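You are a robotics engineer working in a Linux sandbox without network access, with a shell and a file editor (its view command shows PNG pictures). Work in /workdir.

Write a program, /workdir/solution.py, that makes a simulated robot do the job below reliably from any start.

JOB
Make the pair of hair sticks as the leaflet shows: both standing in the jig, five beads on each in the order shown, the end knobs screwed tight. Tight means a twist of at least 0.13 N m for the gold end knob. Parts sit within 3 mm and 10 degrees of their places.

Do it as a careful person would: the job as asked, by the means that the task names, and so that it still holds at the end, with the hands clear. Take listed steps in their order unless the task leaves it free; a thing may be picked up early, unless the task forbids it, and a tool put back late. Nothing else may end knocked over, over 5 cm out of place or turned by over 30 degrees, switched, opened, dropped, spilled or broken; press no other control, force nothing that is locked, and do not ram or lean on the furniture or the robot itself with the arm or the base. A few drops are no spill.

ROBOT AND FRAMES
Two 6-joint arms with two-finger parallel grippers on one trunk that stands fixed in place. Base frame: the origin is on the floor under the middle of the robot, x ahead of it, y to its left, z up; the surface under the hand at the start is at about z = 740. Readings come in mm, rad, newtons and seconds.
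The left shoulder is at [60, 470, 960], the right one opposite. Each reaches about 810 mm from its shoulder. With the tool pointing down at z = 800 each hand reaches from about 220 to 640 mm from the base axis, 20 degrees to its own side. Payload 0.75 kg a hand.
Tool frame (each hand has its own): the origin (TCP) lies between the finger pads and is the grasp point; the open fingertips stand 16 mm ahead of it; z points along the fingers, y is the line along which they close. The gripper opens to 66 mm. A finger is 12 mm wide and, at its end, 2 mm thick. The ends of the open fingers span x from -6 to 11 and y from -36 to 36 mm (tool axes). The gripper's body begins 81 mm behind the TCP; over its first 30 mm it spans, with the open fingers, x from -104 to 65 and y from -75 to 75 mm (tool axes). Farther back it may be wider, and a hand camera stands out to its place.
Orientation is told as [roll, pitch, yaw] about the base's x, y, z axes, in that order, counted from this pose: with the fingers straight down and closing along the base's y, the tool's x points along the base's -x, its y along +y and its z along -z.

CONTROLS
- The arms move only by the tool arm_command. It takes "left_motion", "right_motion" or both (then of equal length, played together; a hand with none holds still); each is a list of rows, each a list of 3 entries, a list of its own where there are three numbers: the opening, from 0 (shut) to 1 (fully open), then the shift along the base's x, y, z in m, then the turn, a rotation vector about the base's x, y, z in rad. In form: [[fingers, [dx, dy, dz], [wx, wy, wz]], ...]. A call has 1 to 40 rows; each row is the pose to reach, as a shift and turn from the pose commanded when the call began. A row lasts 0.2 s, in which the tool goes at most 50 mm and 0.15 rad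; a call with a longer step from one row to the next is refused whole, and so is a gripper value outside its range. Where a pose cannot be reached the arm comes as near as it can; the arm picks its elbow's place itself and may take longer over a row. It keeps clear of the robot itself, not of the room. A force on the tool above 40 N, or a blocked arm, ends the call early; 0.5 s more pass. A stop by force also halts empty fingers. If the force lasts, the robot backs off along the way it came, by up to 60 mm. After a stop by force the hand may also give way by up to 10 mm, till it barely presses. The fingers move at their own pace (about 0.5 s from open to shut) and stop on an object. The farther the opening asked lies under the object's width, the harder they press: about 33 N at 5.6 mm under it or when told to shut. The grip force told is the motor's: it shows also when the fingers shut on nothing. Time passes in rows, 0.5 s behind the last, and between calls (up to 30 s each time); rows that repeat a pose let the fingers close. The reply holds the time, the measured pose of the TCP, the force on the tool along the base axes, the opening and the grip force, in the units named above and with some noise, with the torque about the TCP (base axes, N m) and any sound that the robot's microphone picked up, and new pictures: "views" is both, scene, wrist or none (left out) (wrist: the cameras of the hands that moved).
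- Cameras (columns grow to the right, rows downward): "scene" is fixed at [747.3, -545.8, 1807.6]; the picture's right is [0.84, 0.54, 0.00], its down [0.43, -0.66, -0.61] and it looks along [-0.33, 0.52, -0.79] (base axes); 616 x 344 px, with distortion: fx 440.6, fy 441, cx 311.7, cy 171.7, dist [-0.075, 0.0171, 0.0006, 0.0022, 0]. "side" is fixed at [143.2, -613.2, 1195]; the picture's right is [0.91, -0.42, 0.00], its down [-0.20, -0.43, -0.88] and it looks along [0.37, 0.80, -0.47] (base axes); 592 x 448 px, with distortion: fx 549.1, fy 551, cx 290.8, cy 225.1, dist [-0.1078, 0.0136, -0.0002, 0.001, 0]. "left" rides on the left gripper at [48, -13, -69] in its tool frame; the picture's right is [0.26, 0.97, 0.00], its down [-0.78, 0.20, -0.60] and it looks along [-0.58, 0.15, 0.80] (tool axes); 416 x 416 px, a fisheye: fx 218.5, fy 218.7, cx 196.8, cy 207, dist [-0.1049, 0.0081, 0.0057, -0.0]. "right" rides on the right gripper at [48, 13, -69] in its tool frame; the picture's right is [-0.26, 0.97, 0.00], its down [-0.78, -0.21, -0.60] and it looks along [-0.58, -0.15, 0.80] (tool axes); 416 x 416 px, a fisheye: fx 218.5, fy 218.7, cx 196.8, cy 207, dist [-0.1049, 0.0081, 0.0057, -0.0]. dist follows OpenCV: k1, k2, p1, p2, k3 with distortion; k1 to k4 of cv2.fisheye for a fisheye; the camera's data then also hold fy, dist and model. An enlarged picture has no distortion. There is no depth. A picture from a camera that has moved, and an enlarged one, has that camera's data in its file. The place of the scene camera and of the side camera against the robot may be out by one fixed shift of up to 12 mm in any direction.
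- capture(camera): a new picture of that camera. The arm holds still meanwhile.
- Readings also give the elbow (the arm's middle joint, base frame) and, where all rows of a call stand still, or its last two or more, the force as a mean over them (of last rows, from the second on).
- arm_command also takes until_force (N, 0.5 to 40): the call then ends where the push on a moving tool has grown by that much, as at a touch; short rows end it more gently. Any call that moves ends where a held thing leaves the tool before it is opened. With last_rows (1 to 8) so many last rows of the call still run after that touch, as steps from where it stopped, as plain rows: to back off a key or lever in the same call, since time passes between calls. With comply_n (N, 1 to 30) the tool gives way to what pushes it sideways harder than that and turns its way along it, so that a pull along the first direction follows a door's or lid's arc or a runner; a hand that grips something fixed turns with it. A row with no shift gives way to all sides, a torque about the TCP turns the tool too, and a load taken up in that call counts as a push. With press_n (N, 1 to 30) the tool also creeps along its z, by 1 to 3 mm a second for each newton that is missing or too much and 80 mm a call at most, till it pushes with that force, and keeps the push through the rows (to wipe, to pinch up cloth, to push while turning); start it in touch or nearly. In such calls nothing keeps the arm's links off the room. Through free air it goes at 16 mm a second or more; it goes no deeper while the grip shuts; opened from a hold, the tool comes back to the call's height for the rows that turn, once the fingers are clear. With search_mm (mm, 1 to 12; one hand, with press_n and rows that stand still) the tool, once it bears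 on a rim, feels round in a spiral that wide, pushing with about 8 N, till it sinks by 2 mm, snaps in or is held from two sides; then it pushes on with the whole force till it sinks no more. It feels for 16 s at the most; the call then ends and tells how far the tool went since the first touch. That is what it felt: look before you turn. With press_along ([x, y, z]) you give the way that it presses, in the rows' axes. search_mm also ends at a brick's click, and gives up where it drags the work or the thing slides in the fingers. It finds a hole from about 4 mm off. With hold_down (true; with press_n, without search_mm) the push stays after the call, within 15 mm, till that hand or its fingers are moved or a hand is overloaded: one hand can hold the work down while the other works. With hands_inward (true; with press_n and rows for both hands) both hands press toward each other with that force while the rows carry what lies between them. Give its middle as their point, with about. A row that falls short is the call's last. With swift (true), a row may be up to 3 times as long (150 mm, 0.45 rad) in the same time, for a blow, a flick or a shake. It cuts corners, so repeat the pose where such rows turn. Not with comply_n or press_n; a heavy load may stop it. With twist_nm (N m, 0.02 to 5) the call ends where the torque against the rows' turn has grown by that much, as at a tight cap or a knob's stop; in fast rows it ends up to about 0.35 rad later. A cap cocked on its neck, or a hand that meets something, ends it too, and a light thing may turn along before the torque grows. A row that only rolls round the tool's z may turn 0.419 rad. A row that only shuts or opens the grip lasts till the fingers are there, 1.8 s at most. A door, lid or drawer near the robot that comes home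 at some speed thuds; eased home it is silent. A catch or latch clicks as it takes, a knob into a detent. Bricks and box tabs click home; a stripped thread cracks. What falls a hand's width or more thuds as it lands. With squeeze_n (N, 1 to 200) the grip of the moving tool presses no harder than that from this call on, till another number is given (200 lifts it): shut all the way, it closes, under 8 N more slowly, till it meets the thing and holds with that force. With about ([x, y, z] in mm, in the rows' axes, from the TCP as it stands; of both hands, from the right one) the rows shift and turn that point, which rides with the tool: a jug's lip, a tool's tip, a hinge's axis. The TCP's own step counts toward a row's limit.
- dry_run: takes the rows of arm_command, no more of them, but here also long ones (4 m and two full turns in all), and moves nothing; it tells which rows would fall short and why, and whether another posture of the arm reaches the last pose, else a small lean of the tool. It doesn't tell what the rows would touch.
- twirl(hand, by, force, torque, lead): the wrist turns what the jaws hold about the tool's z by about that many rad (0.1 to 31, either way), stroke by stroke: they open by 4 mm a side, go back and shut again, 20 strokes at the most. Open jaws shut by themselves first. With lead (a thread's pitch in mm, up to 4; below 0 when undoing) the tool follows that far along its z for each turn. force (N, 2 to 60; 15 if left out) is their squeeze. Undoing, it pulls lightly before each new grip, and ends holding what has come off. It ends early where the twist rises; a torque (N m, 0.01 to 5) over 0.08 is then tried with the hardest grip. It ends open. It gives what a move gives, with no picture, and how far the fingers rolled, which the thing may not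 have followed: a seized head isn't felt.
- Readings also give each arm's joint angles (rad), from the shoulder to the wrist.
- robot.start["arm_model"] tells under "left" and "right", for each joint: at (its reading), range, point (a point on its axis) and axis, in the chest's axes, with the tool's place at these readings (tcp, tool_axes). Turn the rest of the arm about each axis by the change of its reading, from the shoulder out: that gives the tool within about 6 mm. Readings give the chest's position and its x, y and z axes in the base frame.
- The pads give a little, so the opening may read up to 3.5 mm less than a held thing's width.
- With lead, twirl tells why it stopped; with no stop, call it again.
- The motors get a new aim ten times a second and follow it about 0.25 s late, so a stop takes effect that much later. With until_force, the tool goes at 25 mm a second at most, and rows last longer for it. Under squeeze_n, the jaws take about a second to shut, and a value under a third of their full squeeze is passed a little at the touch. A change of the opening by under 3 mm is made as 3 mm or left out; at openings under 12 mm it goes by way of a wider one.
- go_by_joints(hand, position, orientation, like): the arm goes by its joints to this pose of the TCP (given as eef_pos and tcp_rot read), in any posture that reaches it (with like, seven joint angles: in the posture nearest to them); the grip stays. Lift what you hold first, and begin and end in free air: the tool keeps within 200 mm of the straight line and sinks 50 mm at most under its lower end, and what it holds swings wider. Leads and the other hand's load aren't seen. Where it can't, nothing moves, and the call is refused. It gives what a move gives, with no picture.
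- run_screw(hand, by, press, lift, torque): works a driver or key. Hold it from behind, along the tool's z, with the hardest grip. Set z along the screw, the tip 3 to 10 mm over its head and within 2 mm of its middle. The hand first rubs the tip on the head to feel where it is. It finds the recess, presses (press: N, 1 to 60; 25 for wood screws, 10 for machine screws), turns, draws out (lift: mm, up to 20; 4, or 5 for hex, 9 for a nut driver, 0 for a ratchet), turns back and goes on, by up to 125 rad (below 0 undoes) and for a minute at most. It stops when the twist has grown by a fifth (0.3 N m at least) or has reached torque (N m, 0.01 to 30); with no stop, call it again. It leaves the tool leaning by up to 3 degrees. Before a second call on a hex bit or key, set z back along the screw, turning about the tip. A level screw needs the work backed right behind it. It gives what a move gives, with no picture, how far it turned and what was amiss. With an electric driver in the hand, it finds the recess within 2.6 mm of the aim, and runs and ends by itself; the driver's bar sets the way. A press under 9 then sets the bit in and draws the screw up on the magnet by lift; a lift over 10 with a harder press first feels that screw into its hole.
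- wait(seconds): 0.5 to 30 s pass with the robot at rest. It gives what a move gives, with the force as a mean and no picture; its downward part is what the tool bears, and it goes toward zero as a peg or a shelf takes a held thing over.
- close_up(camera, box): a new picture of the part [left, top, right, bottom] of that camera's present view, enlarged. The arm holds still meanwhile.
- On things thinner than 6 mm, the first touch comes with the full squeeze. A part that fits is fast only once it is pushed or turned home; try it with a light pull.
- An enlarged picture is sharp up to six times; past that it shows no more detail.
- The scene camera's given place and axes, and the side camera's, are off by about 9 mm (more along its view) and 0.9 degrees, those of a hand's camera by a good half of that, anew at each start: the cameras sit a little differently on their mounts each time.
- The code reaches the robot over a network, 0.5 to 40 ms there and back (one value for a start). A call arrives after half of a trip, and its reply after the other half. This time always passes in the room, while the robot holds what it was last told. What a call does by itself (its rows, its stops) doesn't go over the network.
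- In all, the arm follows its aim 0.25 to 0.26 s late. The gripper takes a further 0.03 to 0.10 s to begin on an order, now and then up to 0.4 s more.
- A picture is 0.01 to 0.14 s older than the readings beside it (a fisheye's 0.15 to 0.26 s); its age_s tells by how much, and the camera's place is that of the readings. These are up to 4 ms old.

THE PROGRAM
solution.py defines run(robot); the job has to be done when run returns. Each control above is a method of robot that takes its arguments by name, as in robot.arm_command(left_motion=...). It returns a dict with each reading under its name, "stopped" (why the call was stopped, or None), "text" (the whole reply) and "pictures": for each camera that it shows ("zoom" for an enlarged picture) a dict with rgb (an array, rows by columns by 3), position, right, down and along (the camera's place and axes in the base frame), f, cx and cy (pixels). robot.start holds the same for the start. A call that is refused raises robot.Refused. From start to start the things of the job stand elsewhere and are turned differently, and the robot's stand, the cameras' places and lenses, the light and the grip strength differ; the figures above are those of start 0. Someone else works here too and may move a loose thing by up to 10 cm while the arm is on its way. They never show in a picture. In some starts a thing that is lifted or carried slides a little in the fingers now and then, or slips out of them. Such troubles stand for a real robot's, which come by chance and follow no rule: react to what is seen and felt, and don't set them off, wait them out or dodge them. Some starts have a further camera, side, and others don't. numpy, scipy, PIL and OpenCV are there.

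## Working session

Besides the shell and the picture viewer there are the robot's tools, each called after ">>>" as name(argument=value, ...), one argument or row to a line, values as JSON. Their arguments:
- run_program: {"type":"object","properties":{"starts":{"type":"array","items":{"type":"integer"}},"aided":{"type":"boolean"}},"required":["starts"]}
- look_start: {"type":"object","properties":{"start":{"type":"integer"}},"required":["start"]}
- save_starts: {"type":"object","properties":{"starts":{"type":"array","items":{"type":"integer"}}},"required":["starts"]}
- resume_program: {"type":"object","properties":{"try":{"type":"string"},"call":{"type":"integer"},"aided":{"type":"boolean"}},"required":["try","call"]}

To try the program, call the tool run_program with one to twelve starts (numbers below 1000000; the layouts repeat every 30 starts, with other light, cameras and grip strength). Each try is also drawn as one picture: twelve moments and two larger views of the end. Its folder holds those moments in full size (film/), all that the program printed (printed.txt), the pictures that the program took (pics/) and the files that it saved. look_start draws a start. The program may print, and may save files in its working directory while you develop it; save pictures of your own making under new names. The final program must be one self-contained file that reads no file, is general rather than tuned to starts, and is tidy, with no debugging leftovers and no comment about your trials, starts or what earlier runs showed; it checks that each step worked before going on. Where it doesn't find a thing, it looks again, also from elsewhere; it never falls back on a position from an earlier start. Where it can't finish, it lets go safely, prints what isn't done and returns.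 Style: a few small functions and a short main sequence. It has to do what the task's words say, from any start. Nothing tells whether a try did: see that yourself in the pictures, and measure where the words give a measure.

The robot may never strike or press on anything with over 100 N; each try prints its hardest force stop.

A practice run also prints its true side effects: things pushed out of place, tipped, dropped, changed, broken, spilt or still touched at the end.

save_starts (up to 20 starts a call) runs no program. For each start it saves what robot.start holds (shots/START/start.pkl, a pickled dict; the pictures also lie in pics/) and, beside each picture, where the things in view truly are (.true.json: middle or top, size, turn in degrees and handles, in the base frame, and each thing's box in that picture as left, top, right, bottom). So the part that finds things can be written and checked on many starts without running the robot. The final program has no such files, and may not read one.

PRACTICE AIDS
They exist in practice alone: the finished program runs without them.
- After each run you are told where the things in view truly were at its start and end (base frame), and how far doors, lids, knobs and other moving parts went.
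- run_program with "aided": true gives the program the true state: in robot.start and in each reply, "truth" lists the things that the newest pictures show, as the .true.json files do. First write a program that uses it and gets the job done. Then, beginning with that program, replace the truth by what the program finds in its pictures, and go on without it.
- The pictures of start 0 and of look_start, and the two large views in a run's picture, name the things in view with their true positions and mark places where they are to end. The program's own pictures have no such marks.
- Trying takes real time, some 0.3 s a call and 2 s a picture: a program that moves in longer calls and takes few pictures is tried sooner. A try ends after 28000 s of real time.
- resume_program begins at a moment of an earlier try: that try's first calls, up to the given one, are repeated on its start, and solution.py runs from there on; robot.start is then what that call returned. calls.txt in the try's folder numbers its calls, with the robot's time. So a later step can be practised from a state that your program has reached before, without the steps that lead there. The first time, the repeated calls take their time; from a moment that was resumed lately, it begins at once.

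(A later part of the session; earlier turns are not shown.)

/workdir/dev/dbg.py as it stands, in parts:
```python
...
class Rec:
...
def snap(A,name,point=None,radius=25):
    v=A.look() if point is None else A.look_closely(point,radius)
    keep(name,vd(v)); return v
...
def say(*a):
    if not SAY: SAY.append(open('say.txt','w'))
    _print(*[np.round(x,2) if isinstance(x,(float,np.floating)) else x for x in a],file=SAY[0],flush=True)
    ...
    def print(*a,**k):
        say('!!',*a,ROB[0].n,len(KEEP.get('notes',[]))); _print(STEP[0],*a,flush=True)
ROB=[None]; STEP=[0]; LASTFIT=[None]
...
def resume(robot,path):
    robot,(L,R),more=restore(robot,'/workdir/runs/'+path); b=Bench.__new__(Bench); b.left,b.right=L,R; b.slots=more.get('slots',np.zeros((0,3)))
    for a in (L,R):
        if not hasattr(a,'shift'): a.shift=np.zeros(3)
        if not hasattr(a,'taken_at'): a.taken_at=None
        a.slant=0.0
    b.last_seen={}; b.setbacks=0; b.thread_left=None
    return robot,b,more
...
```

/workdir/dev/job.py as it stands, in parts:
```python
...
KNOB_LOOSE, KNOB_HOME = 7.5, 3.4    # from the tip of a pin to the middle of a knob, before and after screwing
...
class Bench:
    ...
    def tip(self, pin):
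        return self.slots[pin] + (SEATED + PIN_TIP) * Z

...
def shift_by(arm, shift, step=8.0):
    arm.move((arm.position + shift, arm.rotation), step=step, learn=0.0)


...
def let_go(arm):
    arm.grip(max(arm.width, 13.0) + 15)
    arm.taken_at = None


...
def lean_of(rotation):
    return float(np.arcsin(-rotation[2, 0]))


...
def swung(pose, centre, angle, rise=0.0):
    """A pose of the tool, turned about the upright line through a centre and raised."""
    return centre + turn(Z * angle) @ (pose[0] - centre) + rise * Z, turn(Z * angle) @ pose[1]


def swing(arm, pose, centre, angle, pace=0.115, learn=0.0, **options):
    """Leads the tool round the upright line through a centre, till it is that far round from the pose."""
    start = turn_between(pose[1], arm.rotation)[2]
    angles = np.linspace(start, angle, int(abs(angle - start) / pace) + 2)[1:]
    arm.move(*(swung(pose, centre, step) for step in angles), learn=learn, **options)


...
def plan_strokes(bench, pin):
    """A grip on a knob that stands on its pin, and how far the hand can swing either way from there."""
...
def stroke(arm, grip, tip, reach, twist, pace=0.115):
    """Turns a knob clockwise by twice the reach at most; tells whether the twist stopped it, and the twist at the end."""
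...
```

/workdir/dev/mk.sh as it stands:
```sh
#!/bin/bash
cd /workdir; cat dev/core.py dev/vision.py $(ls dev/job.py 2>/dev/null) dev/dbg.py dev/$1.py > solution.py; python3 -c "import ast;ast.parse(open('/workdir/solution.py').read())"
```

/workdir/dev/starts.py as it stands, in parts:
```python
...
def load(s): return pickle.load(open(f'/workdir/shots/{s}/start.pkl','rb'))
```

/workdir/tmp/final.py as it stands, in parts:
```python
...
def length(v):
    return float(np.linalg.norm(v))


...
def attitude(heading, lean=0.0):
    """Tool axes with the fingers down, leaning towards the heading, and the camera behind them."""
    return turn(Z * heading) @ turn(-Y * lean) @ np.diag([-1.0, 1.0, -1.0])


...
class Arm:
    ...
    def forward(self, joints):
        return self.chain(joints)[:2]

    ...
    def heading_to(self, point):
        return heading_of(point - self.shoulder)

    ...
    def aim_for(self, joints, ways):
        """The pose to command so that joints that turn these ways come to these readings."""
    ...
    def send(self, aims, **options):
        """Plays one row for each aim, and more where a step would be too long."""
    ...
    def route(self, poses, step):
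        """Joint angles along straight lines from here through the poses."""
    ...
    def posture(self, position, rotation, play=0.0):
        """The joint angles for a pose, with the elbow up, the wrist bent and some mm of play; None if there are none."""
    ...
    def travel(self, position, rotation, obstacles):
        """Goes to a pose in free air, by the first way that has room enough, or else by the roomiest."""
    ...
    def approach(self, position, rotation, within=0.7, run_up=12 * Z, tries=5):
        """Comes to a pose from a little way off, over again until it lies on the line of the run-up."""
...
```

View /workdir/runs/064_start164/film.png

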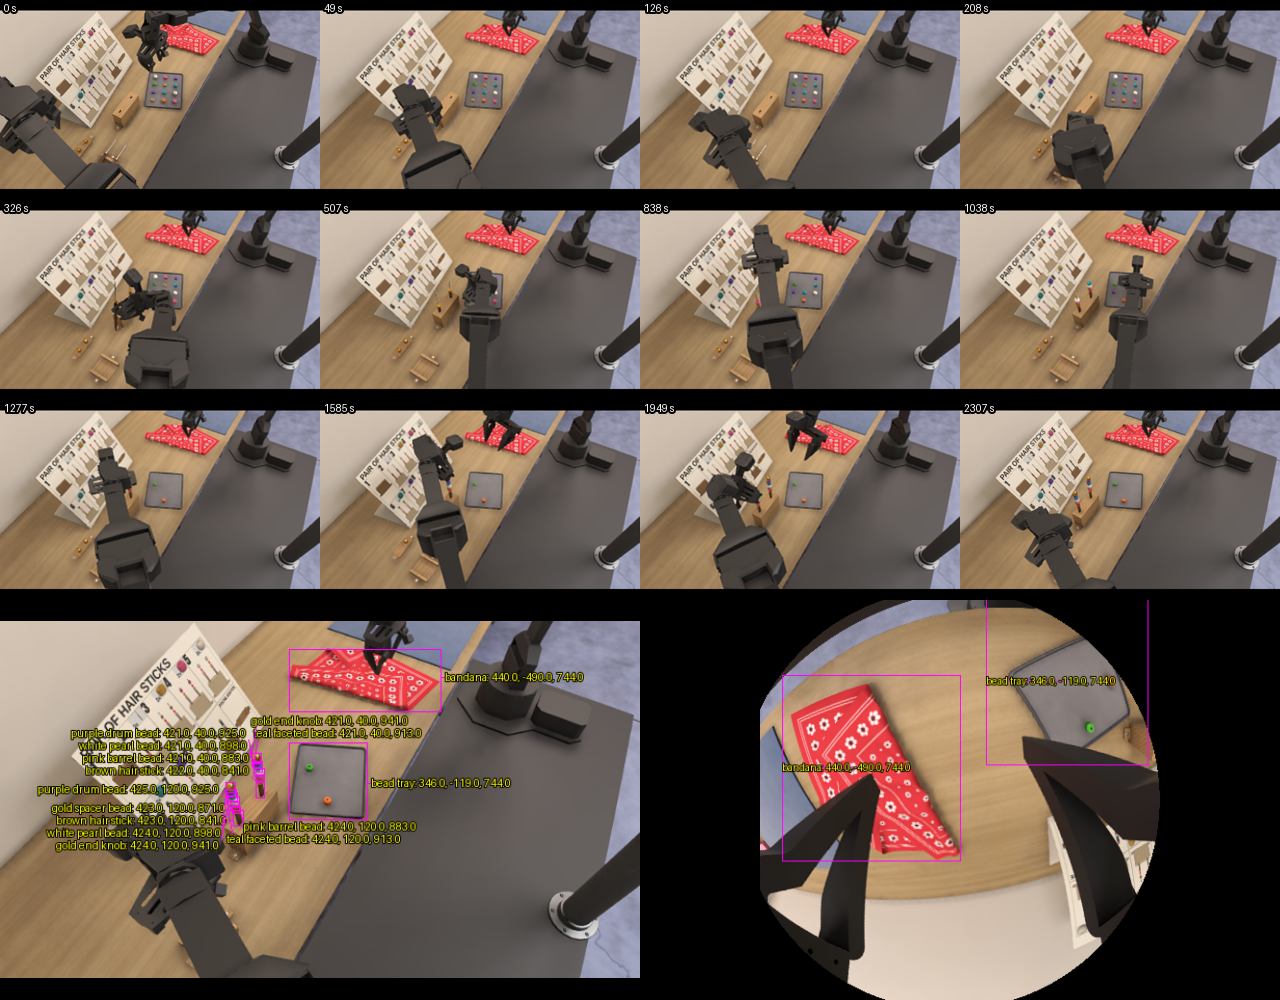

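```bash
cd /workdir; ls shots | head -3; python3 - <<'E'
import json,glob,pickle
f=glob.glob('shots/0/pics/*left*.true.json')[0]
d=json.load(open(f)); 
L=d if isinstance(d,list) else d.get('things',d)
for t in L:
    if 'knob' in t['name'] or 'stick' in t['name']: print(t)
for r in ('170','174','179'):
    print(r,pickle.load(open(f'runs/064_start{r}/ck_15.pkl','rb'))[0],pickle.load(open(f'runs/064_start{r}/ck_13.pkl','rb'))[0])
E
for r in runs/064_*; do echo -n "$r "; grep -h "left_grasp_force" $r/log.txt | awk '$2>20{s+=$2;n++}END{print s/n}'; done; tail -32 runs/063_start124/log.txt | cut -c1-200; cat runs/063_start124/say.txt
```

```text
0
1
10
{'name': 'brown hair stick', 'centre': [388.0, 302.0, 764.0], 'size': [14.0, 14.0, 194.0], 'yaw': 0.0, 'tilt': 90, 'foot_top_z': [757.0, 772.0], 'box': [149, 120, 259, 152]}
{'name': 'brown hair stick', 'centre': [436.0, 302.0, 764.0], 'size': [14.0, 14.0, 194.0], 'yaw': 0.0, 'tilt': 90, 'foot_top_z': [757.0, 772.0], 'box': [145, 144, 250, 175]}
{'name': 'gold end knob', 'centre': [539.0, 323.0, 757.0], 'size': [16.0, 16.0, 18.0], 'yaw': -91.0, 'tilt': 0, 'foot_top_z': [748.0, 766.0], 'box': [191, 201, 200, 210]}
{'name': 'gold end knob', 'centre': [537.0, 277.0, 757.0], 'size': [16.0, 16.0, 18.0], 'yaw': -90.0, 'tilt': 0, 'foot_top_z': [748.0, 766.0], 'box': [170, 194, 178, 204]}
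170 971 558
174 1160 785
179 1080 699
runs/064_start153 30.0184
runs/064_start155 33.0244
runs/064_start156 32.9847
runs/064_start159 32.9959
runs/064_start163 28.9882
runs/064_start164 33
runs/064_start167 33.0148
runs/064_start170 33
runs/064_start171 32.9868
runs/064_start174 32.0135
runs/064_start175 33.0086
runs/064_start179 32.9944
right_mean force: [0.1, 0.01, 0.21]
right_ft_torque: [0.05, 0.02, -0.02]
right_gripper_width: 65.6
right_grasp_force: 0.1
right_joint angles: [0.447, -0.126, 0.0, 2.075, 0.061, 1.19, 0.454]
right_elbow: [78.8, -461.0, 1265.0]
left joints allow a turn about the tool's z of: [5.411, -0.698]
chest position: [0.0, 0.5, 960.1]
chest axes: [[1.0, 0.0, 0.0001], [0.0, 1.0, -0.0006], [-0.0001, 0.0006, 1.0]]
--- 1246 arm_command {'left_motion': 18}
clock: 2866.2
left_eef_pos: [485.4, 206.1, 921.8]
left_tcp_rot: [0.014, -1.204, 0.065]
left_wrist_force: [-2.2, 4.5, 1.3]
left_ft_torque: [-0.09, -0.07, -0.12]
left_gripper_width: 32.6
left_grasp_force: 0.1
left_joint angles: [0.86, 0.38, 0.0, 2.028, -1.792, 0.881, 2.361]
left_elbow: [169.0, 343.9, 1217.0]
right_eef_pos: [326.6, -329.7, 955.1]
right_tcp_rot: [0.052, 0.021, -0.029]
right_wrist_force: [0.3, 0.0, -0.4]
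right_ft_torque: [0.0, 0.01, 0.05]
right_gripper_width: 65.6
right_grasp_force: 0.0
right_joint angles: [0.447, -0.126, 0.0, 2.075, 0.061, 1.19, 0.454]
right_elbow: [78.8, -461.0, 1265.0]
left joints allow a turn about the tool's z of: [5.411, -0.698]
chest position: [0.0, 0.1, 960.1]
chest axes: [[1.0, -0.0001, 0.0002], [0.0001, 1.0, -0.0002], [-0.0002, 0.0002, 1.0]]
stops so far: 1, the hardest at 40 N
stopped in row 14 (left hand): the force on the tool passed its limit at 40 N (the readings are from after the stop); the commanded pose is now the measured one
free 29.8 0.1 2:0.1/-0 4:0.2/2 6:-0.7/2 8:-0.8/2 10:-2.6/2 12:-4.6/2 14:-6.2/2
tips 14.7 32.9 2:-0.0/0 4:-0.1/3 6:-0.1/3 8:0.0/3 10:-0.1/6 12:0.1/7 14:-0.2/11 16:-0.4/12 18:-0.2/11 20:-0.4/14 22:-0.6/16 24:-0.4/16 26:-0.6/16 28:-0.7/17 30:-0.8/19 32:-0.9/19 34:-1.1/20
free 29.8 0.0 2:-1.5/3 4:-3.4/3 6:-6.0/2
tips 14.7 32.7 2:-0.1/2 4:-0.2/3 6:-0.5/7 8:-0.6/11 10:-0.5/11 12:-0.5/12 14:-0.7/14 16:-0.9/16 18:-0.9/15 20:-1.1/18 22:-1.2/18 24:-1.5/19 26:-2.8/20 28:-3.8/21
cpu 1.58
```

```bash
cd /workdir; cat > dev/e38.py <<'E'
def yaw(arm,tip,label=''):
    r=arm.robot.capture(camera='scene'); out=[]
    T=r['truth']
    if not any('knob' in t['name'] and length(np.array(t['centre'])-tip)<12 for t in T): T=arm.robot.capture(camera='left')['truth']
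    for t in T:
        if ('knob' in t['name'] or 'stick' in t['name'] or 'purple' in t['name']) and length((np.array(t['centre'])-tip)[:2])<12: out.append((t['name'][:6],t['yaw'],t['centre']))
    say('   YAW',label,out)
def strokes(arm,g,tip,n,label,reach=0.2,pace=0.04):
    for k in range(n):
        stroke(arm,g,tip,reach,0.6,pace); yaw(arm,tip,label)
def main(robot):
    robot,bench,_=resume(robot,'064_start170/ck_15.pkl'); ROB[0]=robot
    arm=bench.left; pin=0; tip=bench.tip(pin)
    grip,reach=plan_strokes(bench,pin); arm.opening=30.
    say('lean',lean_of(grip[1]),tip); yaw(arm,tip,'start')
    arm.travel(grip[0]+35*Z,grip[1],bench.obstacles); arm.approach(*grip)
    strokes(arm,grip,tip,2,'tips')
    shift_by(arm,45*Z)
    rot=attitude(arm.heading_to(tip),0.72)
    for depth in (10,5,0,-5):
        g=(tip+(KNOB_HOME+2.0)*Z-rot@(0,0,depth),rot)
        say('### depth',depth,arm.posture(*g))
        arm.opening=34.; arm.travel(g[0]+35*Z,g[1],bench.obstacles)
        arm.approach(*g); snap(arm,'side',tip,30)
        strokes(arm,g,tip,3,'depth %d'%depth)
        shift_by(arm,45*Z)
E
dev/mk.sh e38
```

```text
(no output)
```

>>> resume_program(
  try="064_start170",
  call=971,
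  aided=true,
)

```text
start 170: the program ran to its end; ended at 2573 s after 109 calls; force stops 0; side effects: none; picture: runs/065_start170/film.png
truly, at the start (base frame, mm): brown hair stick middle [388.0, 402.0, 764.0], turned 0.0 degrees; gold spacer bead middle [424.0, -48.0, 748.0], turned -87.0 degrees; pink barrel bead middle [369.0, 41.0, 751.0], turned -87.0 degrees; white pearl bead middle [476.0, -91.0, 752.0], turned -87.0 degrees; teal faceted bead middle [421.0, -2.0, 751.0], turned -87.0 degrees; purple drum bead middle [376.0, -97.0, 749.0], turned -87.0 degrees; brown hair stick middle [436.0, 402.0, 764.0], turned 0.0 degrees; gold spacer bead middle [468.0, 47.0, 748.0], turned -87.0 degrees; pink barrel bead middle [426.0, -94.0, 751.0], turned -87.0 degrees; white pearl bead middle [371.0, -5.0, 752.0], turned -87.0 degrees; teal faceted bead middle [374.0, -51.0, 751.0], turned -87.0 degrees; purple drum bead middle [471.0, 1.0, 749.0], turned -87.0 degrees; gold end knob middle [548.0, 424.0, 757.0], turned -87.0 degrees; gold end knob middle [542.0, 367.0, 757.0], turned 139.0 degrees; orange barrel bead middle [419.0, 44.0, 751.0], turned -87.0 degrees; bead tray middle [422.0, -25.0, 744.0], turned -87.0 degrees
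truly, at the end (base frame, mm): brown hair stick middle [472.0, 220.0, 841.0], turned 90.0 degrees; gold spacer bead middle [473.0, 220.0, 871.0], turned -23.0 degrees; pink barrel bead middle [473.0, 220.0, 883.0], turned -59.0 degrees; white pearl bead middle [471.0, 139.0, 898.0], turned -86.0 degrees; teal faceted bead middle [471.0, 139.0, 913.0], turned -106.0 degrees; purple drum bead middle [471.0, 140.0, 925.0], turned 149.0 degrees; brown hair stick middle [472.0, 140.0, 841.0], turned 86.0 degrees; gold spacer bead middle [471.0, 139.0, 871.0], turned -175.0 degrees; pink barrel bead middle [471.0, 140.0, 883.0], turned -99.0 degrees; white pearl bead middle [473.0, 220.0, 898.0], turned -52.0 degrees; teal faceted bead middle [473.0, 220.0, 913.0], turned -54.0 degrees; purple drum bead middle [473.0, 220.0, 925.0], turned -53.0 degrees; gold end knob middle [472.0, 140.0, 941.0], turned 132.0 degrees; gold end knob middle [472.0, 220.0, 941.0], turned 163.0 degrees; leaflet middle [665.0, 68.0, 873.0], turned -86.0 degrees; orange barrel bead middle [419.0, 44.0, 751.0], turned -87.0 degrees
```

```bash
cd /workdir; grep -v "^grip" runs/065_start170/say.txt | cut -c1-190
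```

```text
lean 0.3 [470.86 138.6  937.06]
   YAW start [('purple', -91.0, [474.0, 140.0, 925.0]), ('brown ', 90.0, [473.0, 140.0, 841.0]), ('gold e', 136.0, [474.0, 140.0, 941.0])]
stroke 0.6 0.2 -0.2 0.11 False 14.6 [-1.37 -0.06  0.04]
   YAW tips [('purple', -99.0, [472.0, 141.0, 925.0]), ('brown ', 86.0, [472.0, 140.0, 841.0]), ('gold e', 132.0, [472.0, 140.0, 941.0])]
stroke 0.6 0.2 -0.2 0.11 False 14.6 [-0.84 -0.85  1.03]
   YAW tips [('purple', -100.0, [472.0, 141.0, 925.0]), ('brown ', 86.0, [472.0, 140.0, 841.0]), ('gold e', 132.0, [472.0, 140.0, 941.0])]
### depth 10 [ 0.68  0.22  1.83  0.    0.37 -0.  ]
stroke 0.6 0.2 -0.2 0.08 False 14.6 [-0.78 -0.85 -0.41]
   YAW depth 10 [('purple', -105.0, [472.0, 140.0, 925.0]), ('brown ', 86.0, [472.0, 140.0, 841.0]), ('gold e', 132.0, [472.0, 140.0, 941.0])]
stroke 0.6 0.2 -0.2 0.12 False 14.6 [-0.78 -1.76  0.84]
   YAW depth 10 [('purple', -106.0, [472.0, 140.0, 925.0]), ('brown ', 86.0, [472.0, 140.0, 841.0]), ('gold e', 132.0, [472.0, 140.0, 941.0])]
stroke 0.6 0.2 -0.2 0.19 False 14.6 [-0.98 -0.93  0.85]
   YAW depth 10 [('purple', -108.0, [472.0, 140.0, 925.0]), ('brown ', 86.0, [472.0, 140.0, 841.0]), ('gold e', 132.0, [472.0, 140.0, 941.0])]
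### depth 5 [ 0.68  0.24  1.82  0.    0.36 -0.  ]
stroke 0.6 0.2 -0.19 0.18 False 14.6 [-0.24 -0.56  0.61]
   YAW depth 5 [('purple', -110.0, [472.0, 141.0, 925.0]), ('brown ', 86.0, [472.0, 140.0, 841.0]), ('gold e', 132.0, [472.0, 141.0, 941.0])]
stroke 0.6 0.2 -0.2 0.03 False 14.6 [-0.32 -0.86  0.5 ]
   YAW depth 5 [('purple', -114.0, [472.0, 141.0, 925.0]), ('brown ', 86.0, [472.0, 140.0, 841.0]), ('gold e', 132.0, [472.0, 140.0, 941.0])]
stroke 0.6 0.2 -0.2 0.15 False 14.6 [-0.72 -0.32  0.11]
   YAW depth 5 [('purple', -131.0, [472.0, 142.0, 925.0]), ('brown ', 86.0, [472.0, 140.0, 841.0]), ('gold e', 132.0, [472.0, 141.0, 941.0])]
### depth 0 [ 0.68  0.25  1.81  0.    0.36 -0.  ]
stroke 0.6 0.2 -0.2 0.16 False 14.3 [-0.49 -0.8   1.26]
   YAW depth 0 [('purple', -133.0, [472.0, 141.0, 925.0]), ('brown ', 86.0, [472.0, 140.0, 841.0]), ('gold e', 132.0, [472.0, 141.0, 941.0])]
stroke 0.6 0.2 -0.2 -0.02 False 14.3 [-0.47 -1.29  0.68]
   YAW depth 0 [('purple', -154.0, [472.0, 140.0, 925.0]), ('brown ', 86.0, [472.0, 140.0, 841.0]), ('gold e', 132.0, [472.0, 141.0, 941.0])]
stroke 0.6 0.2 -0.2 0.05 False 13.9 [-0.09 -0.62  0.4 ]
   YAW depth 0 [('purple', -166.0, [472.0, 142.0, 925.0]), ('brown ', 86.0, [472.0, 140.0, 841.0]), ('gold e', 132.0, [472.0, 141.0, 941.0])]
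### depth -5 [ 0.68  0.27  1.81  0.    0.35 -0.  ]
stroke 0.6 0.2 -0.2 -0.05 False 12.2 [-0.75 -1.    0.29]
   YAW depth -5 [('purple', -176.0, [470.0, 142.0, 925.0]), ('brown ', 91.0, [471.0, 140.0, 841.0]), ('gold e', 137.0, [470.0, 142.0, 941.0])]
stroke 0.6 0.2 -0.19 0.19 False 11.6 [-0.18 -0.29  0.35]
   YAW depth -5 [('purple', 158.0, [471.0, 140.0, 925.0]), ('brown ', 89.0, [472.0, 140.0, 841.0]), ('gold e', 135.0, [472.0, 140.0, 941.0])]
stroke 0.6 0.2 -0.2 0.21 False 12.2 [ 0.17 -0.79  1.34]
   YAW depth -5 [('purple', 149.0, [471.0, 140.0, 925.0]), ('brown ', 86.0, [472.0, 140.0, 841.0]), ('gold e', 132.0, [472.0, 140.0, 941.0])]
cpu 3.82
```

```bash
cd /workdir; cat > tmp/tq.py <<'E'
import sys,re,glob,ast,numpy as np
from scipy.spatial.transform import Rotation as R
def calls(run):
    for b in open(f'/workdir/runs/{run}/log.txt').read().split('--- ')[1:]:
        h,*L=b.split('\n'); d={}
        for l in L:
            if ': ' in l:
                k,v=l.split(': ',1)
                try: d[k]=ast.literal_eval(v)
                except Exception: d[k]=v
        w=h.split(' ',2); d['n']=int(w[0]); d['name']=w[1]
        try: d['args']=eval(w[2],{'np':np})
        except Exception: d['args']={}
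        d['text']=b
        yield d
def tau(d):
    z=(R.from_euler('xyz',d['left_tcp_rot']).as_matrix()@np.diag([-1.,1,-1]))[:,2]
    return float(np.dot(d['left_ft_torque'],z)/z[2]),-z[2]
if __name__=='__main__':
  for run in sys.argv[1:]:
    row=[];last=None
    for d in calls(run):
        if 'twist_nm' in d['args']:
            tw=d['args']['twist_nm']
            if last and last>0.1 and tw<0.1: row.append('\n    ')
            if last and last<0.1 and tw>0.1: row.append('|')
            last=tw
            row.append('%d%s'%(round(100*tau(d)[0]),'S' if 'stopped in' in d['text'] else '')); c=tau(d)[1]
    print(run[-3:],' '.join(row),'cos %.2f'%c)
E
python3 tmp/tq.py $(cd runs; ls -d 064_* 065_*)
```

```text
153 -3 -3 -1 -3 0 1 -2 1 0 -2 -3 1 6 -2 3 -3 3 6S 5S | 12 15 14 13 13 14S 18 14 17 
     3 6 1 1 2 4 2 0 0 3 4 2 7 2 6 16 22 4S 1S | 18 13 13 7 18 13 17 9 15 9 13 12 cos 0.95
155 -6 3 -2 0 1 -1 -3 -2 -2 -2 -1 -2 -1 0 -9 0 -2 4 5 -7 -3 3 10 6S 9S | 7 6 14 16 10 17 15 9 12 20 13 22 
     -1 3 3 1 2 3 2 0 1 2 2 0 2 0 -1 15 6S 10S | 20 22 11S 18 cos 0.95
156 -1 0 0 -4 2 -2 3 0 -6 -2 -1 -1 3 2 3 11S 5S | 21 13 11 10 15 13 23 12 19 
     7 4 7 0 1 6 3 6 3 0 8 2 7 6 4 10S 7S | 16S 19 21 24 cos 0.96
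159 -1 0 -1 1 2 -1 -5 4 7 -1 6 0 1 5 2 9S 8S | 17 17 18 19 
     -3 3 -2 -2 1 -2 0 1 -1 1 3 4 -1 -1 -1 20 7S 6S | 21 25 24 16 cos 0.95
163 -3 2 1 0 -4 0 -5 0 -7 -5 0 0 -2 -6 -1 -4 -1 3 2 1S 2S | 23 18 15 14 
     1 3 2 2 -1 -1 1 1 -1 2 -1 2 3 -2 -3 4S 2S | 14 20 12 19 18 22 cos 0.96
164 -1 0 -1 -1 -2 -6 -5 0 0 4 0 -3 1 0 1 -1 -5 -2 6 2S 6S | 13 8 9 7 9 9 5 11 17 11 12 16 
     10 3 4 2 2 10 3 4 6 5 1 6 7 -2 3 8 6S 8S | 12 17 20 19 20 cos 0.95
167 -2 2 1 1 2 -4 -9 1 -3 -5 0 2 4 0 -3 -3 5 11 0S 18 -1S 0S | 12 19 10 13 21 17 14 21 
     2 9 5 5 4 8 7 4 7 5 7 5 2 7 2 22 8S 11S | 14 12 8 16 16 13 8 12 13 12 10 12 cos 0.95
170 5 5 9 -1 7 5 3 0 4 0 -1 -1 3 0 3 4S 3S | 10 14 14 14 9 12 11 15 13 12 14 10 
     0 1 3 5 11 5 4 2 3 3 -2 3 0 6 7 5S 7S | 16 17 12 22 12 17 21 cos 0.95
171 2 -2 -4 -3 0 1 2 -1 5 1 3 0 -3 -6 5 -1 5 3 0 2S 6S | 19 14 18 13 13 10 18 15 16 17 
     3 4 9 4 6 6 6 7 6 4 4 7 6 3 9 5S 4S | 18 18 15 16 11 15 cos 0.95
174 -1 2 -1 -2 1 3 2 1 0 6 4 2 11 -1 0 6S 5S | 12 10 17 17 13 18 16 
     7 0 6 1 1 2 -1 3 1 4 3 1 4 -2 5 7S 5S | 8 10 7 15 10 8 9 11 15 9 11 8 cos 0.96
175 -7 -14 -1 -7 -2 -7 -3 -7 -7 -8 -4 -7 -7 -12 -6 -11 -5 -9 -7 -4 -5 -6 -13 -12 6 5 12 6S 13S | 17 19 19 16 22 12 20 22 
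     6 6 10 6 8 6 6 5 3 -1 5 3 6 4 6 4 11 1 9 3 5 11 6 4 2 16 17 13 8S 2S | 12 13 10 16 10 13 13 11 18 cos 0.96
179 0 3 -2 0 2 3 2 5 4 2 -2 -3 1 3 -2 14 7S 9S | 7 12 6 16 12 4 9 12 16 15 3 1 
     8 3 3 6 7 4 9 -1 6 3 4 3 3 6 4 5S 4S | 9 15 22 16 9 9 16 cos 0.95
170 10 15 5 2 16 17 13 3 23 5 3 -4 14 15 cos 0.75
```

```bash
cd /workdir; cat > dev/e39.py <<'E'
def t6(arm):
    z=arm.forward(arm.joints)[1][:,2]
    return float(np.dot(arm.reply['left_ft_torque'],z)/z[2])
def raw(arm,g,tip,a0,a1,pace):
    path=arm.route([swung(g,tip,a) for a in np.linspace(a0,a1,int(abs(a1-a0)/pace)+1)[1:]],30.)
    path,aims,ways=np.array(path)-arm.offsets,[],np.zeros(6)
    for last,joints in zip([arm.joints,*path],path):
        ways=np.clip(ways+(joints-last)/0.001,-1,1); aims.append(arm.aim_for(joints,ways))
    return aims
def test(arm,g,tip,sq,n,pace=0.04):
    out=[]
    for k in range(n):
        swing(arm,g,tip,0.2,learn=0.4)
        if length(arm.position-swung(g,tip,0.2)[0])>2: arm.approach(*swung(g,tip,0.2))
        if sq: arm.grip(0,squeeze_n=sq); arm.grip(0)
        aims=raw(arm,g,tip,0.2,-0.2,pace); h=len(aims)//2
        arm.send(aims[:h]); a=t6(arm); arm.send(aims[h:]); b=t6(arm); f=arm.reply['left_grasp_force']; w=arm.width
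        out.append((a,b))
        let_go(arm)
    out=np.array(out); say('sq',sq,f,w,'mid',out[:,0],'end',out[:,1],'mean',np.round(out.mean(0)*1000))
def main(robot):
    robot,bench,_=resume(robot,'064_start170/ck_15.pkl'); ROB[0]=robot
    arm=bench.left; pin=0; tip=bench.tip(pin)
    grip,reach=plan_strokes(bench,pin); arm.opening=30.
    arm.travel(grip[0]+35*Z,grip[1],bench.obstacles); arm.approach(*grip)
    for sq in (0,10,20,200,0): test(arm,grip,tip,sq,5)
    shift_by(arm,45*Z)
    rot=attitude(arm.heading_to(tip),0.72)
    g=(tip+(KNOB_HOME+3.5)*Z-rot@(0,0,7),rot)
    arm.opening=30.; arm.travel(g[0]+35*Z,g[1],bench.obstacles); arm.approach(*g)
    for sq in (0,200): test(arm,g,tip,sq,5)
E
dev/mk.sh e39
```

```text
(no output)
```

>>> resume_program(
  try="064_start170",
  call=971,
)

```text
start 170: the program ran to its end; ended at 2725 s after 198 calls; force stops 0; side effects: none; picture: runs/066_start170/film.png
truly, at the start (base frame, mm): brown hair stick middle [388.0, 402.0, 764.0], turned 0.0 degrees; gold spacer bead middle [424.0, -48.0, 748.0], turned -87.0 degrees; pink barrel bead middle [369.0, 41.0, 751.0], turned -87.0 degrees; white pearl bead middle [476.0, -91.0, 752.0], turned -87.0 degrees; teal faceted bead middle [421.0, -2.0, 751.0], turned -87.0 degrees; purple drum bead middle [376.0, -97.0, 749.0], turned -87.0 degrees; brown hair stick middle [436.0, 402.0, 764.0], turned 0.0 degrees; gold spacer bead middle [468.0, 47.0, 748.0], turned -87.0 degrees; pink barrel bead middle [426.0, -94.0, 751.0], turned -87.0 degrees; white pearl bead middle [371.0, -5.0, 752.0], turned -87.0 degrees; teal faceted bead middle [374.0, -51.0, 751.0], turned -87.0 degrees; purple drum bead middle [471.0, 1.0, 749.0], turned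 -87.0 degrees; gold end knob middle [548.0, 424.0, 757.0], turned -87.0 degrees; gold end knob middle [542.0, 367.0, 757.0], turned 139.0 degrees; orange barrel bead middle [419.0, 44.0, 751.0], turned -87.0 degrees; bead tray middle [422.0, -25.0, 744.0], turned -87.0 degrees
truly, at the end (base frame, mm): brown hair stick middle [472.0, 220.0, 841.0], turned 90.0 degrees; gold spacer bead middle [473.0, 220.0, 871.0], turned -23.0 degrees; pink barrel bead middle [473.0, 220.0, 883.0], turned -59.0 degrees; white pearl bead middle [472.0, 141.0, 898.0], turned -98.0 degrees; teal faceted bead middle [472.0, 141.0, 913.0], turned -114.0 degrees; purple drum bead middle [472.0, 140.0, 925.0], turned -125.0 degrees; brown hair stick middle [472.0, 140.0, 841.0], turned 86.0 degrees; gold spacer bead middle [472.0, 141.0, 871.0], turned 172.0 degrees; pink barrel bead middle [472.0, 141.0, 883.0], turned -111.0 degrees; white pearl bead middle [473.0, 220.0, 898.0], turned -52.0 degrees; teal faceted bead middle [473.0, 220.0, 913.0], turned -54.0 degrees; purple drum bead middle [473.0, 220.0, 925.0], turned -53.0 degrees; gold end knob middle [472.0, 140.0, 941.0], turned 132.0 degrees; gold end knob middle [472.0, 220.0, 941.0], turned 163.0 degrees; orange barrel bead middle [419.0, 44.0, 751.0], turned -87.0 degrees; leaflet middle [665.0, 68.0, 873.0], turned -86.0 degrees
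```

```bash
cd /workdir; cat runs/066_start170/say.txt | cut -c1-190
```

```text
sq 0 0.1 66.0 mid [ 0.01  0.01 -0.02  0.01 -0.01] end [-0.06  0.01 -0.    0.04 -0.02] mean [-2. -7.]
sq 10 7.7 15.3 mid [0.01 0.05 0.04 0.04 0.02] end [0.04 0.06 0.07 0.04 0.05] mean [30. 50.]
sq 20 18.6 15.0 mid [0.07 0.05 0.04 0.1  0.05] end [0.09 0.11 0.06 0.07 0.1 ] mean [62. 86.]
sq 200 33.2 14.6 mid [0.13 0.09 0.04 0.12 0.13] end [0.12 0.1  0.17 0.1  0.09] mean [105. 117.]
sq 0 0.1 65.6 mid [ 0.02 -0.03 -0.01 -0.    0.02] end [-0.03 -0.02 -0.05 -0.01  0.01] mean [  0. -19.]
sq 0 0.0 65.6 mid [-0.08 -0.   -0.01 -0.02 -0.1 ] end [-0.05 -0.03 -0.02 -0.04 -0.09] mean [-45. -47.]
sq 200 32.8 15.0 mid [0.06 0.04 0.08 0.08 0.1 ] end [0.1  0.07 0.04 0.12 0.08] mean [73. 82.]
cpu 1.98
```

```bash
cd /workdir; grep -l "twirl" runs/*/calls.txt dev/*.py 2>/dev/null | head -20; grep -h "twirl" runs/*/calls.txt | cut -c1-220 | head -12; for f in $(grep -l "twirl" runs/*/log.txt 2>/dev/null | head -3); do echo $f; awk '/^--- /{p=($3=="twirl")} p' $f | grep -v "^right_\|chest\|joint\|elbow" | head -40 | cut -c1-400; done
```

```text
runs/057_start123/calls.txt
dev/e34.py
1182 2810.6 s twirl
1195 2846.9 s twirl
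1208 2880.8 s twirl
1221 2911.6 s twirl
1234 2940.1 s twirl
runs/057_start123/log.txt
--- 1182 twirl {'hand': 'left', 'by': 1.0, 'force': 60, 'torque': 0.1, 'lead': 0.7}
clock: 2810.6
left_eef_pos: [419.6, 113.5, 954.6]
left_tcp_rot: [0.044, -0.024, -1.096]
left_wrist_force: [-3.0, 3.0, -1.1]
left_mean force: [-2.96, 2.68, -1.5]
left_ft_torque: [-0.06, -0.12, 0.01]
left_gripper_width: 24.8
left_grasp_force: 0.0
fingers rolled: 0.209
strokes: 2
stopped: the twist at the wrist rose to the torque asked for
--- 1195 twirl {'hand': 'left', 'by': 1.0, 'force': 60, 'torque': 0.13, 'lead': 0.7}
clock: 2846.9
left_eef_pos: [421.7, 115.7, 983.5]
left_tcp_rot: [0.052, -0.066, -0.836]
left_wrist_force: [-1.0, 1.7, -1.1]
left_mean force: [-1.85, 1.86, -2.02]
left_ft_torque: [-0.14, -0.03, -0.02]
left_gripper_width: 0.0
left_grasp_force: 23.2
fingers rolled: 0.0
strokes: 0
stopped: the jaws are shut, and hold nothing
--- 1208 twirl {'hand': 'left', 'by': 1.0, 'force': 60, 'torque': 0.16, 'lead': 0.7}
clock: 2880.8
left_eef_pos: [421.2, 114.3, 977.7]
left_tcp_rot: [0.038, -0.042, -0.832]
left_wrist_force: [2.2, -2.7, 0.8]
left_mean force: [2.23, -2.44, 0.22]
left_ft_torque: [0.06, 0.08, -0.02]
left_gripper_width: 0.0
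left_grasp_force: 23.5
fingers rolled: 0.0
strokes: 0
stopped: the jaws are shut, and hold nothing
--- 1221 twirl {'hand': 'left', 'by': 1.0, 'force': 60, 'torque': 0.2, 'lead': 0.7}
clock: 2911.6
left_eef_pos: [421.0, 114.0, 974.3]
left_tcp_rot: [0.033, -0.045, -0.834]
```

```bash
cd /workdir; cat dev/e34.py; cat runs/057_start123/say.txt | cut -c1-200 | tail -20; cat > dev/e40.py <<'E'
def yaw(arm,tip,label=''):
    r=arm.robot.capture(camera='left'); T=r['truth']; out={}
    for t in T:
        if length((np.array(t['centre'])-tip)[:2])<12: out[t['name']]=t
    k=out.get('gold end knob',{}).get('yaw',np.nan); s=out.get('brown hair stick',{}).get('yaw',np.nan)
    say('   YAW',label,k,s,'rel',(k-s+180)%360-180,'z',out.get('gold end knob',{}).get('centre'))
def turn_by(arm,g,tip,a0,a1,sq,pace=0.04):
    swing(arm,g,tip,a0,learn=0.4)
    if length(arm.position-swung(g,tip,a0)[0])>2: arm.approach(*swung(g,tip,a0))
    arm.grip(0,squeeze_n=sq); arm.grip(0); f=arm.reply['left_grasp_force']
    swing(arm,g,tip,a1,pace,twist_nm=0.6)
    w=arm.width; let_go(arm); yaw(arm,tip,'sq %.0f w %.1f %+.1f'%(f,w,a1-a0))
def main(robot):
    robot,bench,_=resume(robot,'064_start170/ck_15.pkl'); ROB[0]=robot
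    arm=bench.left; pin=0; tip=bench.tip(pin)
    grip,reach=plan_strokes(bench,pin); arm.opening=30.
    arm.travel(grip[0]+35*Z,grip[1],bench.obstacles); arm.approach(*grip); yaw(arm,tip,'start')
    for sq in (12,18,24,30,200): turn_by(arm,grip,tip,-0.2,0.2,sq)
    for sq in (10,10,10,10,10,10,15,15,20,20,25,25,30,30,200,200,200): turn_by(arm,grip,tip,0.25,-0.25,sq)
E
dev/mk.sh e40
```

```text
def yaws(arm,tip):
    r=arm.robot.capture(camera='left')
    T=[t for t in r['truth'] if length((np.array(t['centre'])-tip)[:2])<30 and t['centre'][2]>800 and ('knob' in t['name'] or 'stick' in t['name'])]
    T.sort(key=lambda t:t['centre'][2]); return [t['yaw'] for t in T], T[-1]['centre']
def main(robot):
    robot,bench,_=resume(robot,'044_start123/ck_15.pkl'); ROB[0]=robot
    arm=bench.left; pin=1; tip=bench.tip(pin)
    grip,reach=plan_strokes(bench,pin); arm.opening=30.
    arm.travel(grip[0]+35*Z,grip[1],bench.obstacles); arm.approach(*grip); say('before',yaws(arm,tip))
    for tw in (0.1,0.11,0.12,0.13,0.135):
        stroke(arm,grip,tip,SHORT,tw); say(yaws(arm,tip))
    shift_by(arm,30*Z)
    g=grasp_of(KNOB,(tip+(KNOB_HOME+1.5)*Z,UPRIGHT),attitude(arm.heading_to(tip),0.0))
    arm.travel(g[0]+35*Z,g[1],bench.obstacles)
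    for tq in (0.1,0.13,0.16,0.2,0.3):
        arm.opening=30.; arm.approach(*g); arm.grip(0)
        r=arm.take(robot.twirl(hand='left',by=1.0,force=60,torque=tq,lead=0.7))
        say('twirl',tq,[l for l in r['text'].split('\n') if not l.startswith(('left_','right_','chest','clock'))],r['stopped'])
        arm.aim=arm.aim_for(arm.joints,np.zeros(6)); arm.aim=arm.forward(arm.joints); say(yaws(arm,tip))
grip [-0.56 -0.29 -3.52] [-0.17  0.52 -0.36]
stroke 0.12 0.35 -0.34 0.16 False 14.8 [-1.61  1.26 -0.11]
([86.0, 135.0], [422.0, 120.0, 941.0])
grip [0.18 0.27 0.23] [0.18 0.27 0.23]
stroke 0.13 0.35 -0.34 0.1 False 14.8 [-1.51 -0.13  0.47]
([86.0, 136.0], [422.0, 120.0, 941.0])
grip [-0.39 -0.51 -0.24] [-0.39 -0.51 -0.24]
stroke 0.14 0.35 -0.34 0.15 False 14.8 [-1.28 -0.17  0.01]
([86.0, 135.0], [422.0, 120.0, 941.0])
twirl 0.1 ['fingers rolled: 0.209', 'strokes: 2', 'stopped: the twist at the wrist rose to the torque asked for'] the twist at the wrist rose to the torque asked for
([86.0, 136.0], [422.0, 119.0, 941.0])
twirl 0.13 ['fingers rolled: 0.0', 'strokes: 0', 'stopped: the jaws are shut, and hold nothing'] the jaws are shut, and hold nothing
([86.0, 136.0], [422.0, 119.0, 941.0])
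twirl 0.16 ['fingers rolled: 0.0', 'strokes: 0', 'stopped: the jaws are shut, and hold nothing'] the jaws are shut, and hold nothing
([86.0, 136.0], [422.0, 119.0, 941.0])
twirl 0.2 ['fingers rolled: 0.0', 'strokes: 0', 'stopped: the jaws are shut, and hold nothing'] the jaws are shut, and hold nothing
([86.0, 136.0], [422.0, 119.0, 941.0])
twirl 0.3 ['fingers rolled: 0.0', 'strokes: 0', 'stopped: the jaws are shut, and hold nothing'] the jaws are shut, and hold nothing
([90.0, 140.0], [424.0, 121.0, 941.0])
cpu 3.66
```

>>> resume_program(
  try="064_start170",
  call=971,
  aided=true,
)

```text
start 170: the program ran to its end; ended at 2619 s after 138 calls; force stops 0; side effects: none; picture: runs/067_start170/film.png
truly, at the start (base frame, mm): brown hair stick middle [388.0, 402.0, 764.0], turned 0.0 degrees; gold spacer bead middle [424.0, -48.0, 748.0], turned -87.0 degrees; pink barrel bead middle [369.0, 41.0, 751.0], turned -87.0 degrees; white pearl bead middle [476.0, -91.0, 752.0], turned -87.0 degrees; teal faceted bead middle [421.0, -2.0, 751.0], turned -87.0 degrees; purple drum bead middle [376.0, -97.0, 749.0], turned -87.0 degrees; brown hair stick middle [436.0, 402.0, 764.0], turned 0.0 degrees; gold spacer bead middle [468.0, 47.0, 748.0], turned -87.0 degrees; pink barrel bead middle [426.0, -94.0, 751.0], turned -87.0 degrees; white pearl bead middle [371.0, -5.0, 752.0], turned -87.0 degrees; teal faceted bead middle [374.0, -51.0, 751.0], turned -87.0 degrees; purple drum bead middle [471.0, 1.0, 749.0], turned -87.0 degrees; gold end knob middle [548.0, 424.0, 757.0], turned -87.0 degrees; gold end knob middle [542.0, 367.0, 757.0], turned 139.0 degrees; orange barrel bead middle [419.0, 44.0, 751.0], turned -87.0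 degrees; bead tray middle [422.0, -25.0, 744.0], turned -87.0 degrees
truly, at the end (base frame, mm): brown hair stick middle [472.0, 220.0, 841.0], turned 90.0 degrees; gold spacer bead middle [473.0, 220.0, 871.0], turned -23.0 degrees; pink barrel bead middle [473.0, 220.0, 883.0], turned -59.0 degrees; white pearl bead middle [472.0, 141.0, 898.0], turned -91.0 degrees; teal faceted bead middle [472.0, 141.0, 913.0], turned -108.0 degrees; purple drum bead middle [472.0, 141.0, 925.0], turned -116.0 degrees; brown hair stick middle [472.0, 140.0, 841.0], turned 86.0 degrees; gold spacer bead middle [472.0, 141.0, 871.0], turned 173.0 degrees; pink barrel bead middle [472.0, 141.0, 883.0], turned -105.0 degrees; white pearl bead middle [473.0, 220.0, 898.0], turned -52.0 degrees; teal faceted bead middle [473.0, 220.0, 913.0], turned -54.0 degrees; purple drum bead middle [473.0, 220.0, 925.0], turned -53.0 degrees; gold end knob middle [472.0, 140.0, 941.0], turned 132.0 degrees; gold end knob middle [472.0, 220.0, 941.0], turned 163.0 degrees; orange barrel bead middle [419.0, 44.0, 751.0], turned -87.0 degrees; leaflet middle [665.0, 68.0, 873.0], turned -86.0 degrees
```

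```bash
cd /workdir; cat runs/067_start170/say.txt | cut -c1-190; grep -i "sound\|heard\|click\|crack" runs/067_start170/log.txt | sort | uniq -c
```

```text
   YAW start 136.0 90.0 rel 46.0 z [474.0, 140.0, 941.0]
   YAW sq 10 w 15.3 +0.4 140.0 94.0 rel 46.0 z [472.0, 140.0, 941.0]
   YAW sq 16 w 15.0 +0.4 141.0 94.0 rel 47.0 z [472.0, 139.0, 941.0]
   YAW sq 19 w 15.0 +0.4 144.0 94.0 rel 50.0 z [472.0, 141.0, 941.0]
   YAW sq 33 w 15.0 +0.4 164.0 94.0 rel 70.0 z [472.0, 141.0, 941.0]
   YAW sq 33 w 14.6 +0.4 -175.0 91.0 rel 94.0 z [474.0, 141.0, 941.0]
   YAW sq 9 w 15.3 -0.5 161.0 89.0 rel 72.0 z [471.0, 140.0, 941.0]
   YAW sq 8 w 15.6 -0.5 150.0 86.0 rel 64.0 z [472.0, 141.0, 941.0]
   YAW sq 8 w 15.6 -0.5 150.0 86.0 rel 64.0 z [472.0, 141.0, 941.0]
   YAW sq 8 w 15.6 -0.5 150.0 86.0 rel 64.0 z [472.0, 141.0, 941.0]
   YAW sq 10 w 15.3 -0.5 148.0 86.0 rel 62.0 z [472.0, 140.0, 941.0]
   YAW sq 8 w 15.6 -0.5 148.0 86.0 rel 62.0 z [472.0, 141.0, 941.0]
   YAW sq 16 w 15.3 -0.5 142.0 86.0 rel 56.0 z [472.0, 141.0, 941.0]
   YAW sq 13 w 15.3 -0.5 146.0 90.0 rel 56.0 z [473.0, 140.0, 941.0]
   YAW sq 20 w 15.0 -0.5 137.0 86.0 rel 51.0 z [472.0, 141.0, 941.0]
   YAW sq 20 w 15.0 -0.5 136.0 86.0 rel 50.0 z [472.0, 140.0, 941.0]
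   YAW sq 23 w 15.0 -0.5 134.0 86.0 rel 48.0 z [472.0, 141.0, 941.0]
   YAW sq 21 w 15.0 -0.5 137.0 90.0 rel 47.0 z [472.0, 140.0, 941.0]
   YAW sq 33 w 14.6 -0.5 132.0 86.0 rel 46.0 z [472.0, 140.0, 941.0]
   YAW sq 33 w 14.6 -0.5 132.0 86.0 rel 46.0 z [472.0, 140.0, 941.0]
   YAW sq 33 w 14.6 -0.5 134.0 88.0 rel 46.0 z [473.0, 140.0, 941.0]
   YAW sq 33 w 14.6 -0.5 132.0 86.0 rel 46.0 z [472.0, 140.0, 941.0]
   YAW sq 33 w 14.6 -0.5 132.0 86.0 rel 46.0 z [472.0, 140.0, 941.0]
cpu 1.76
```

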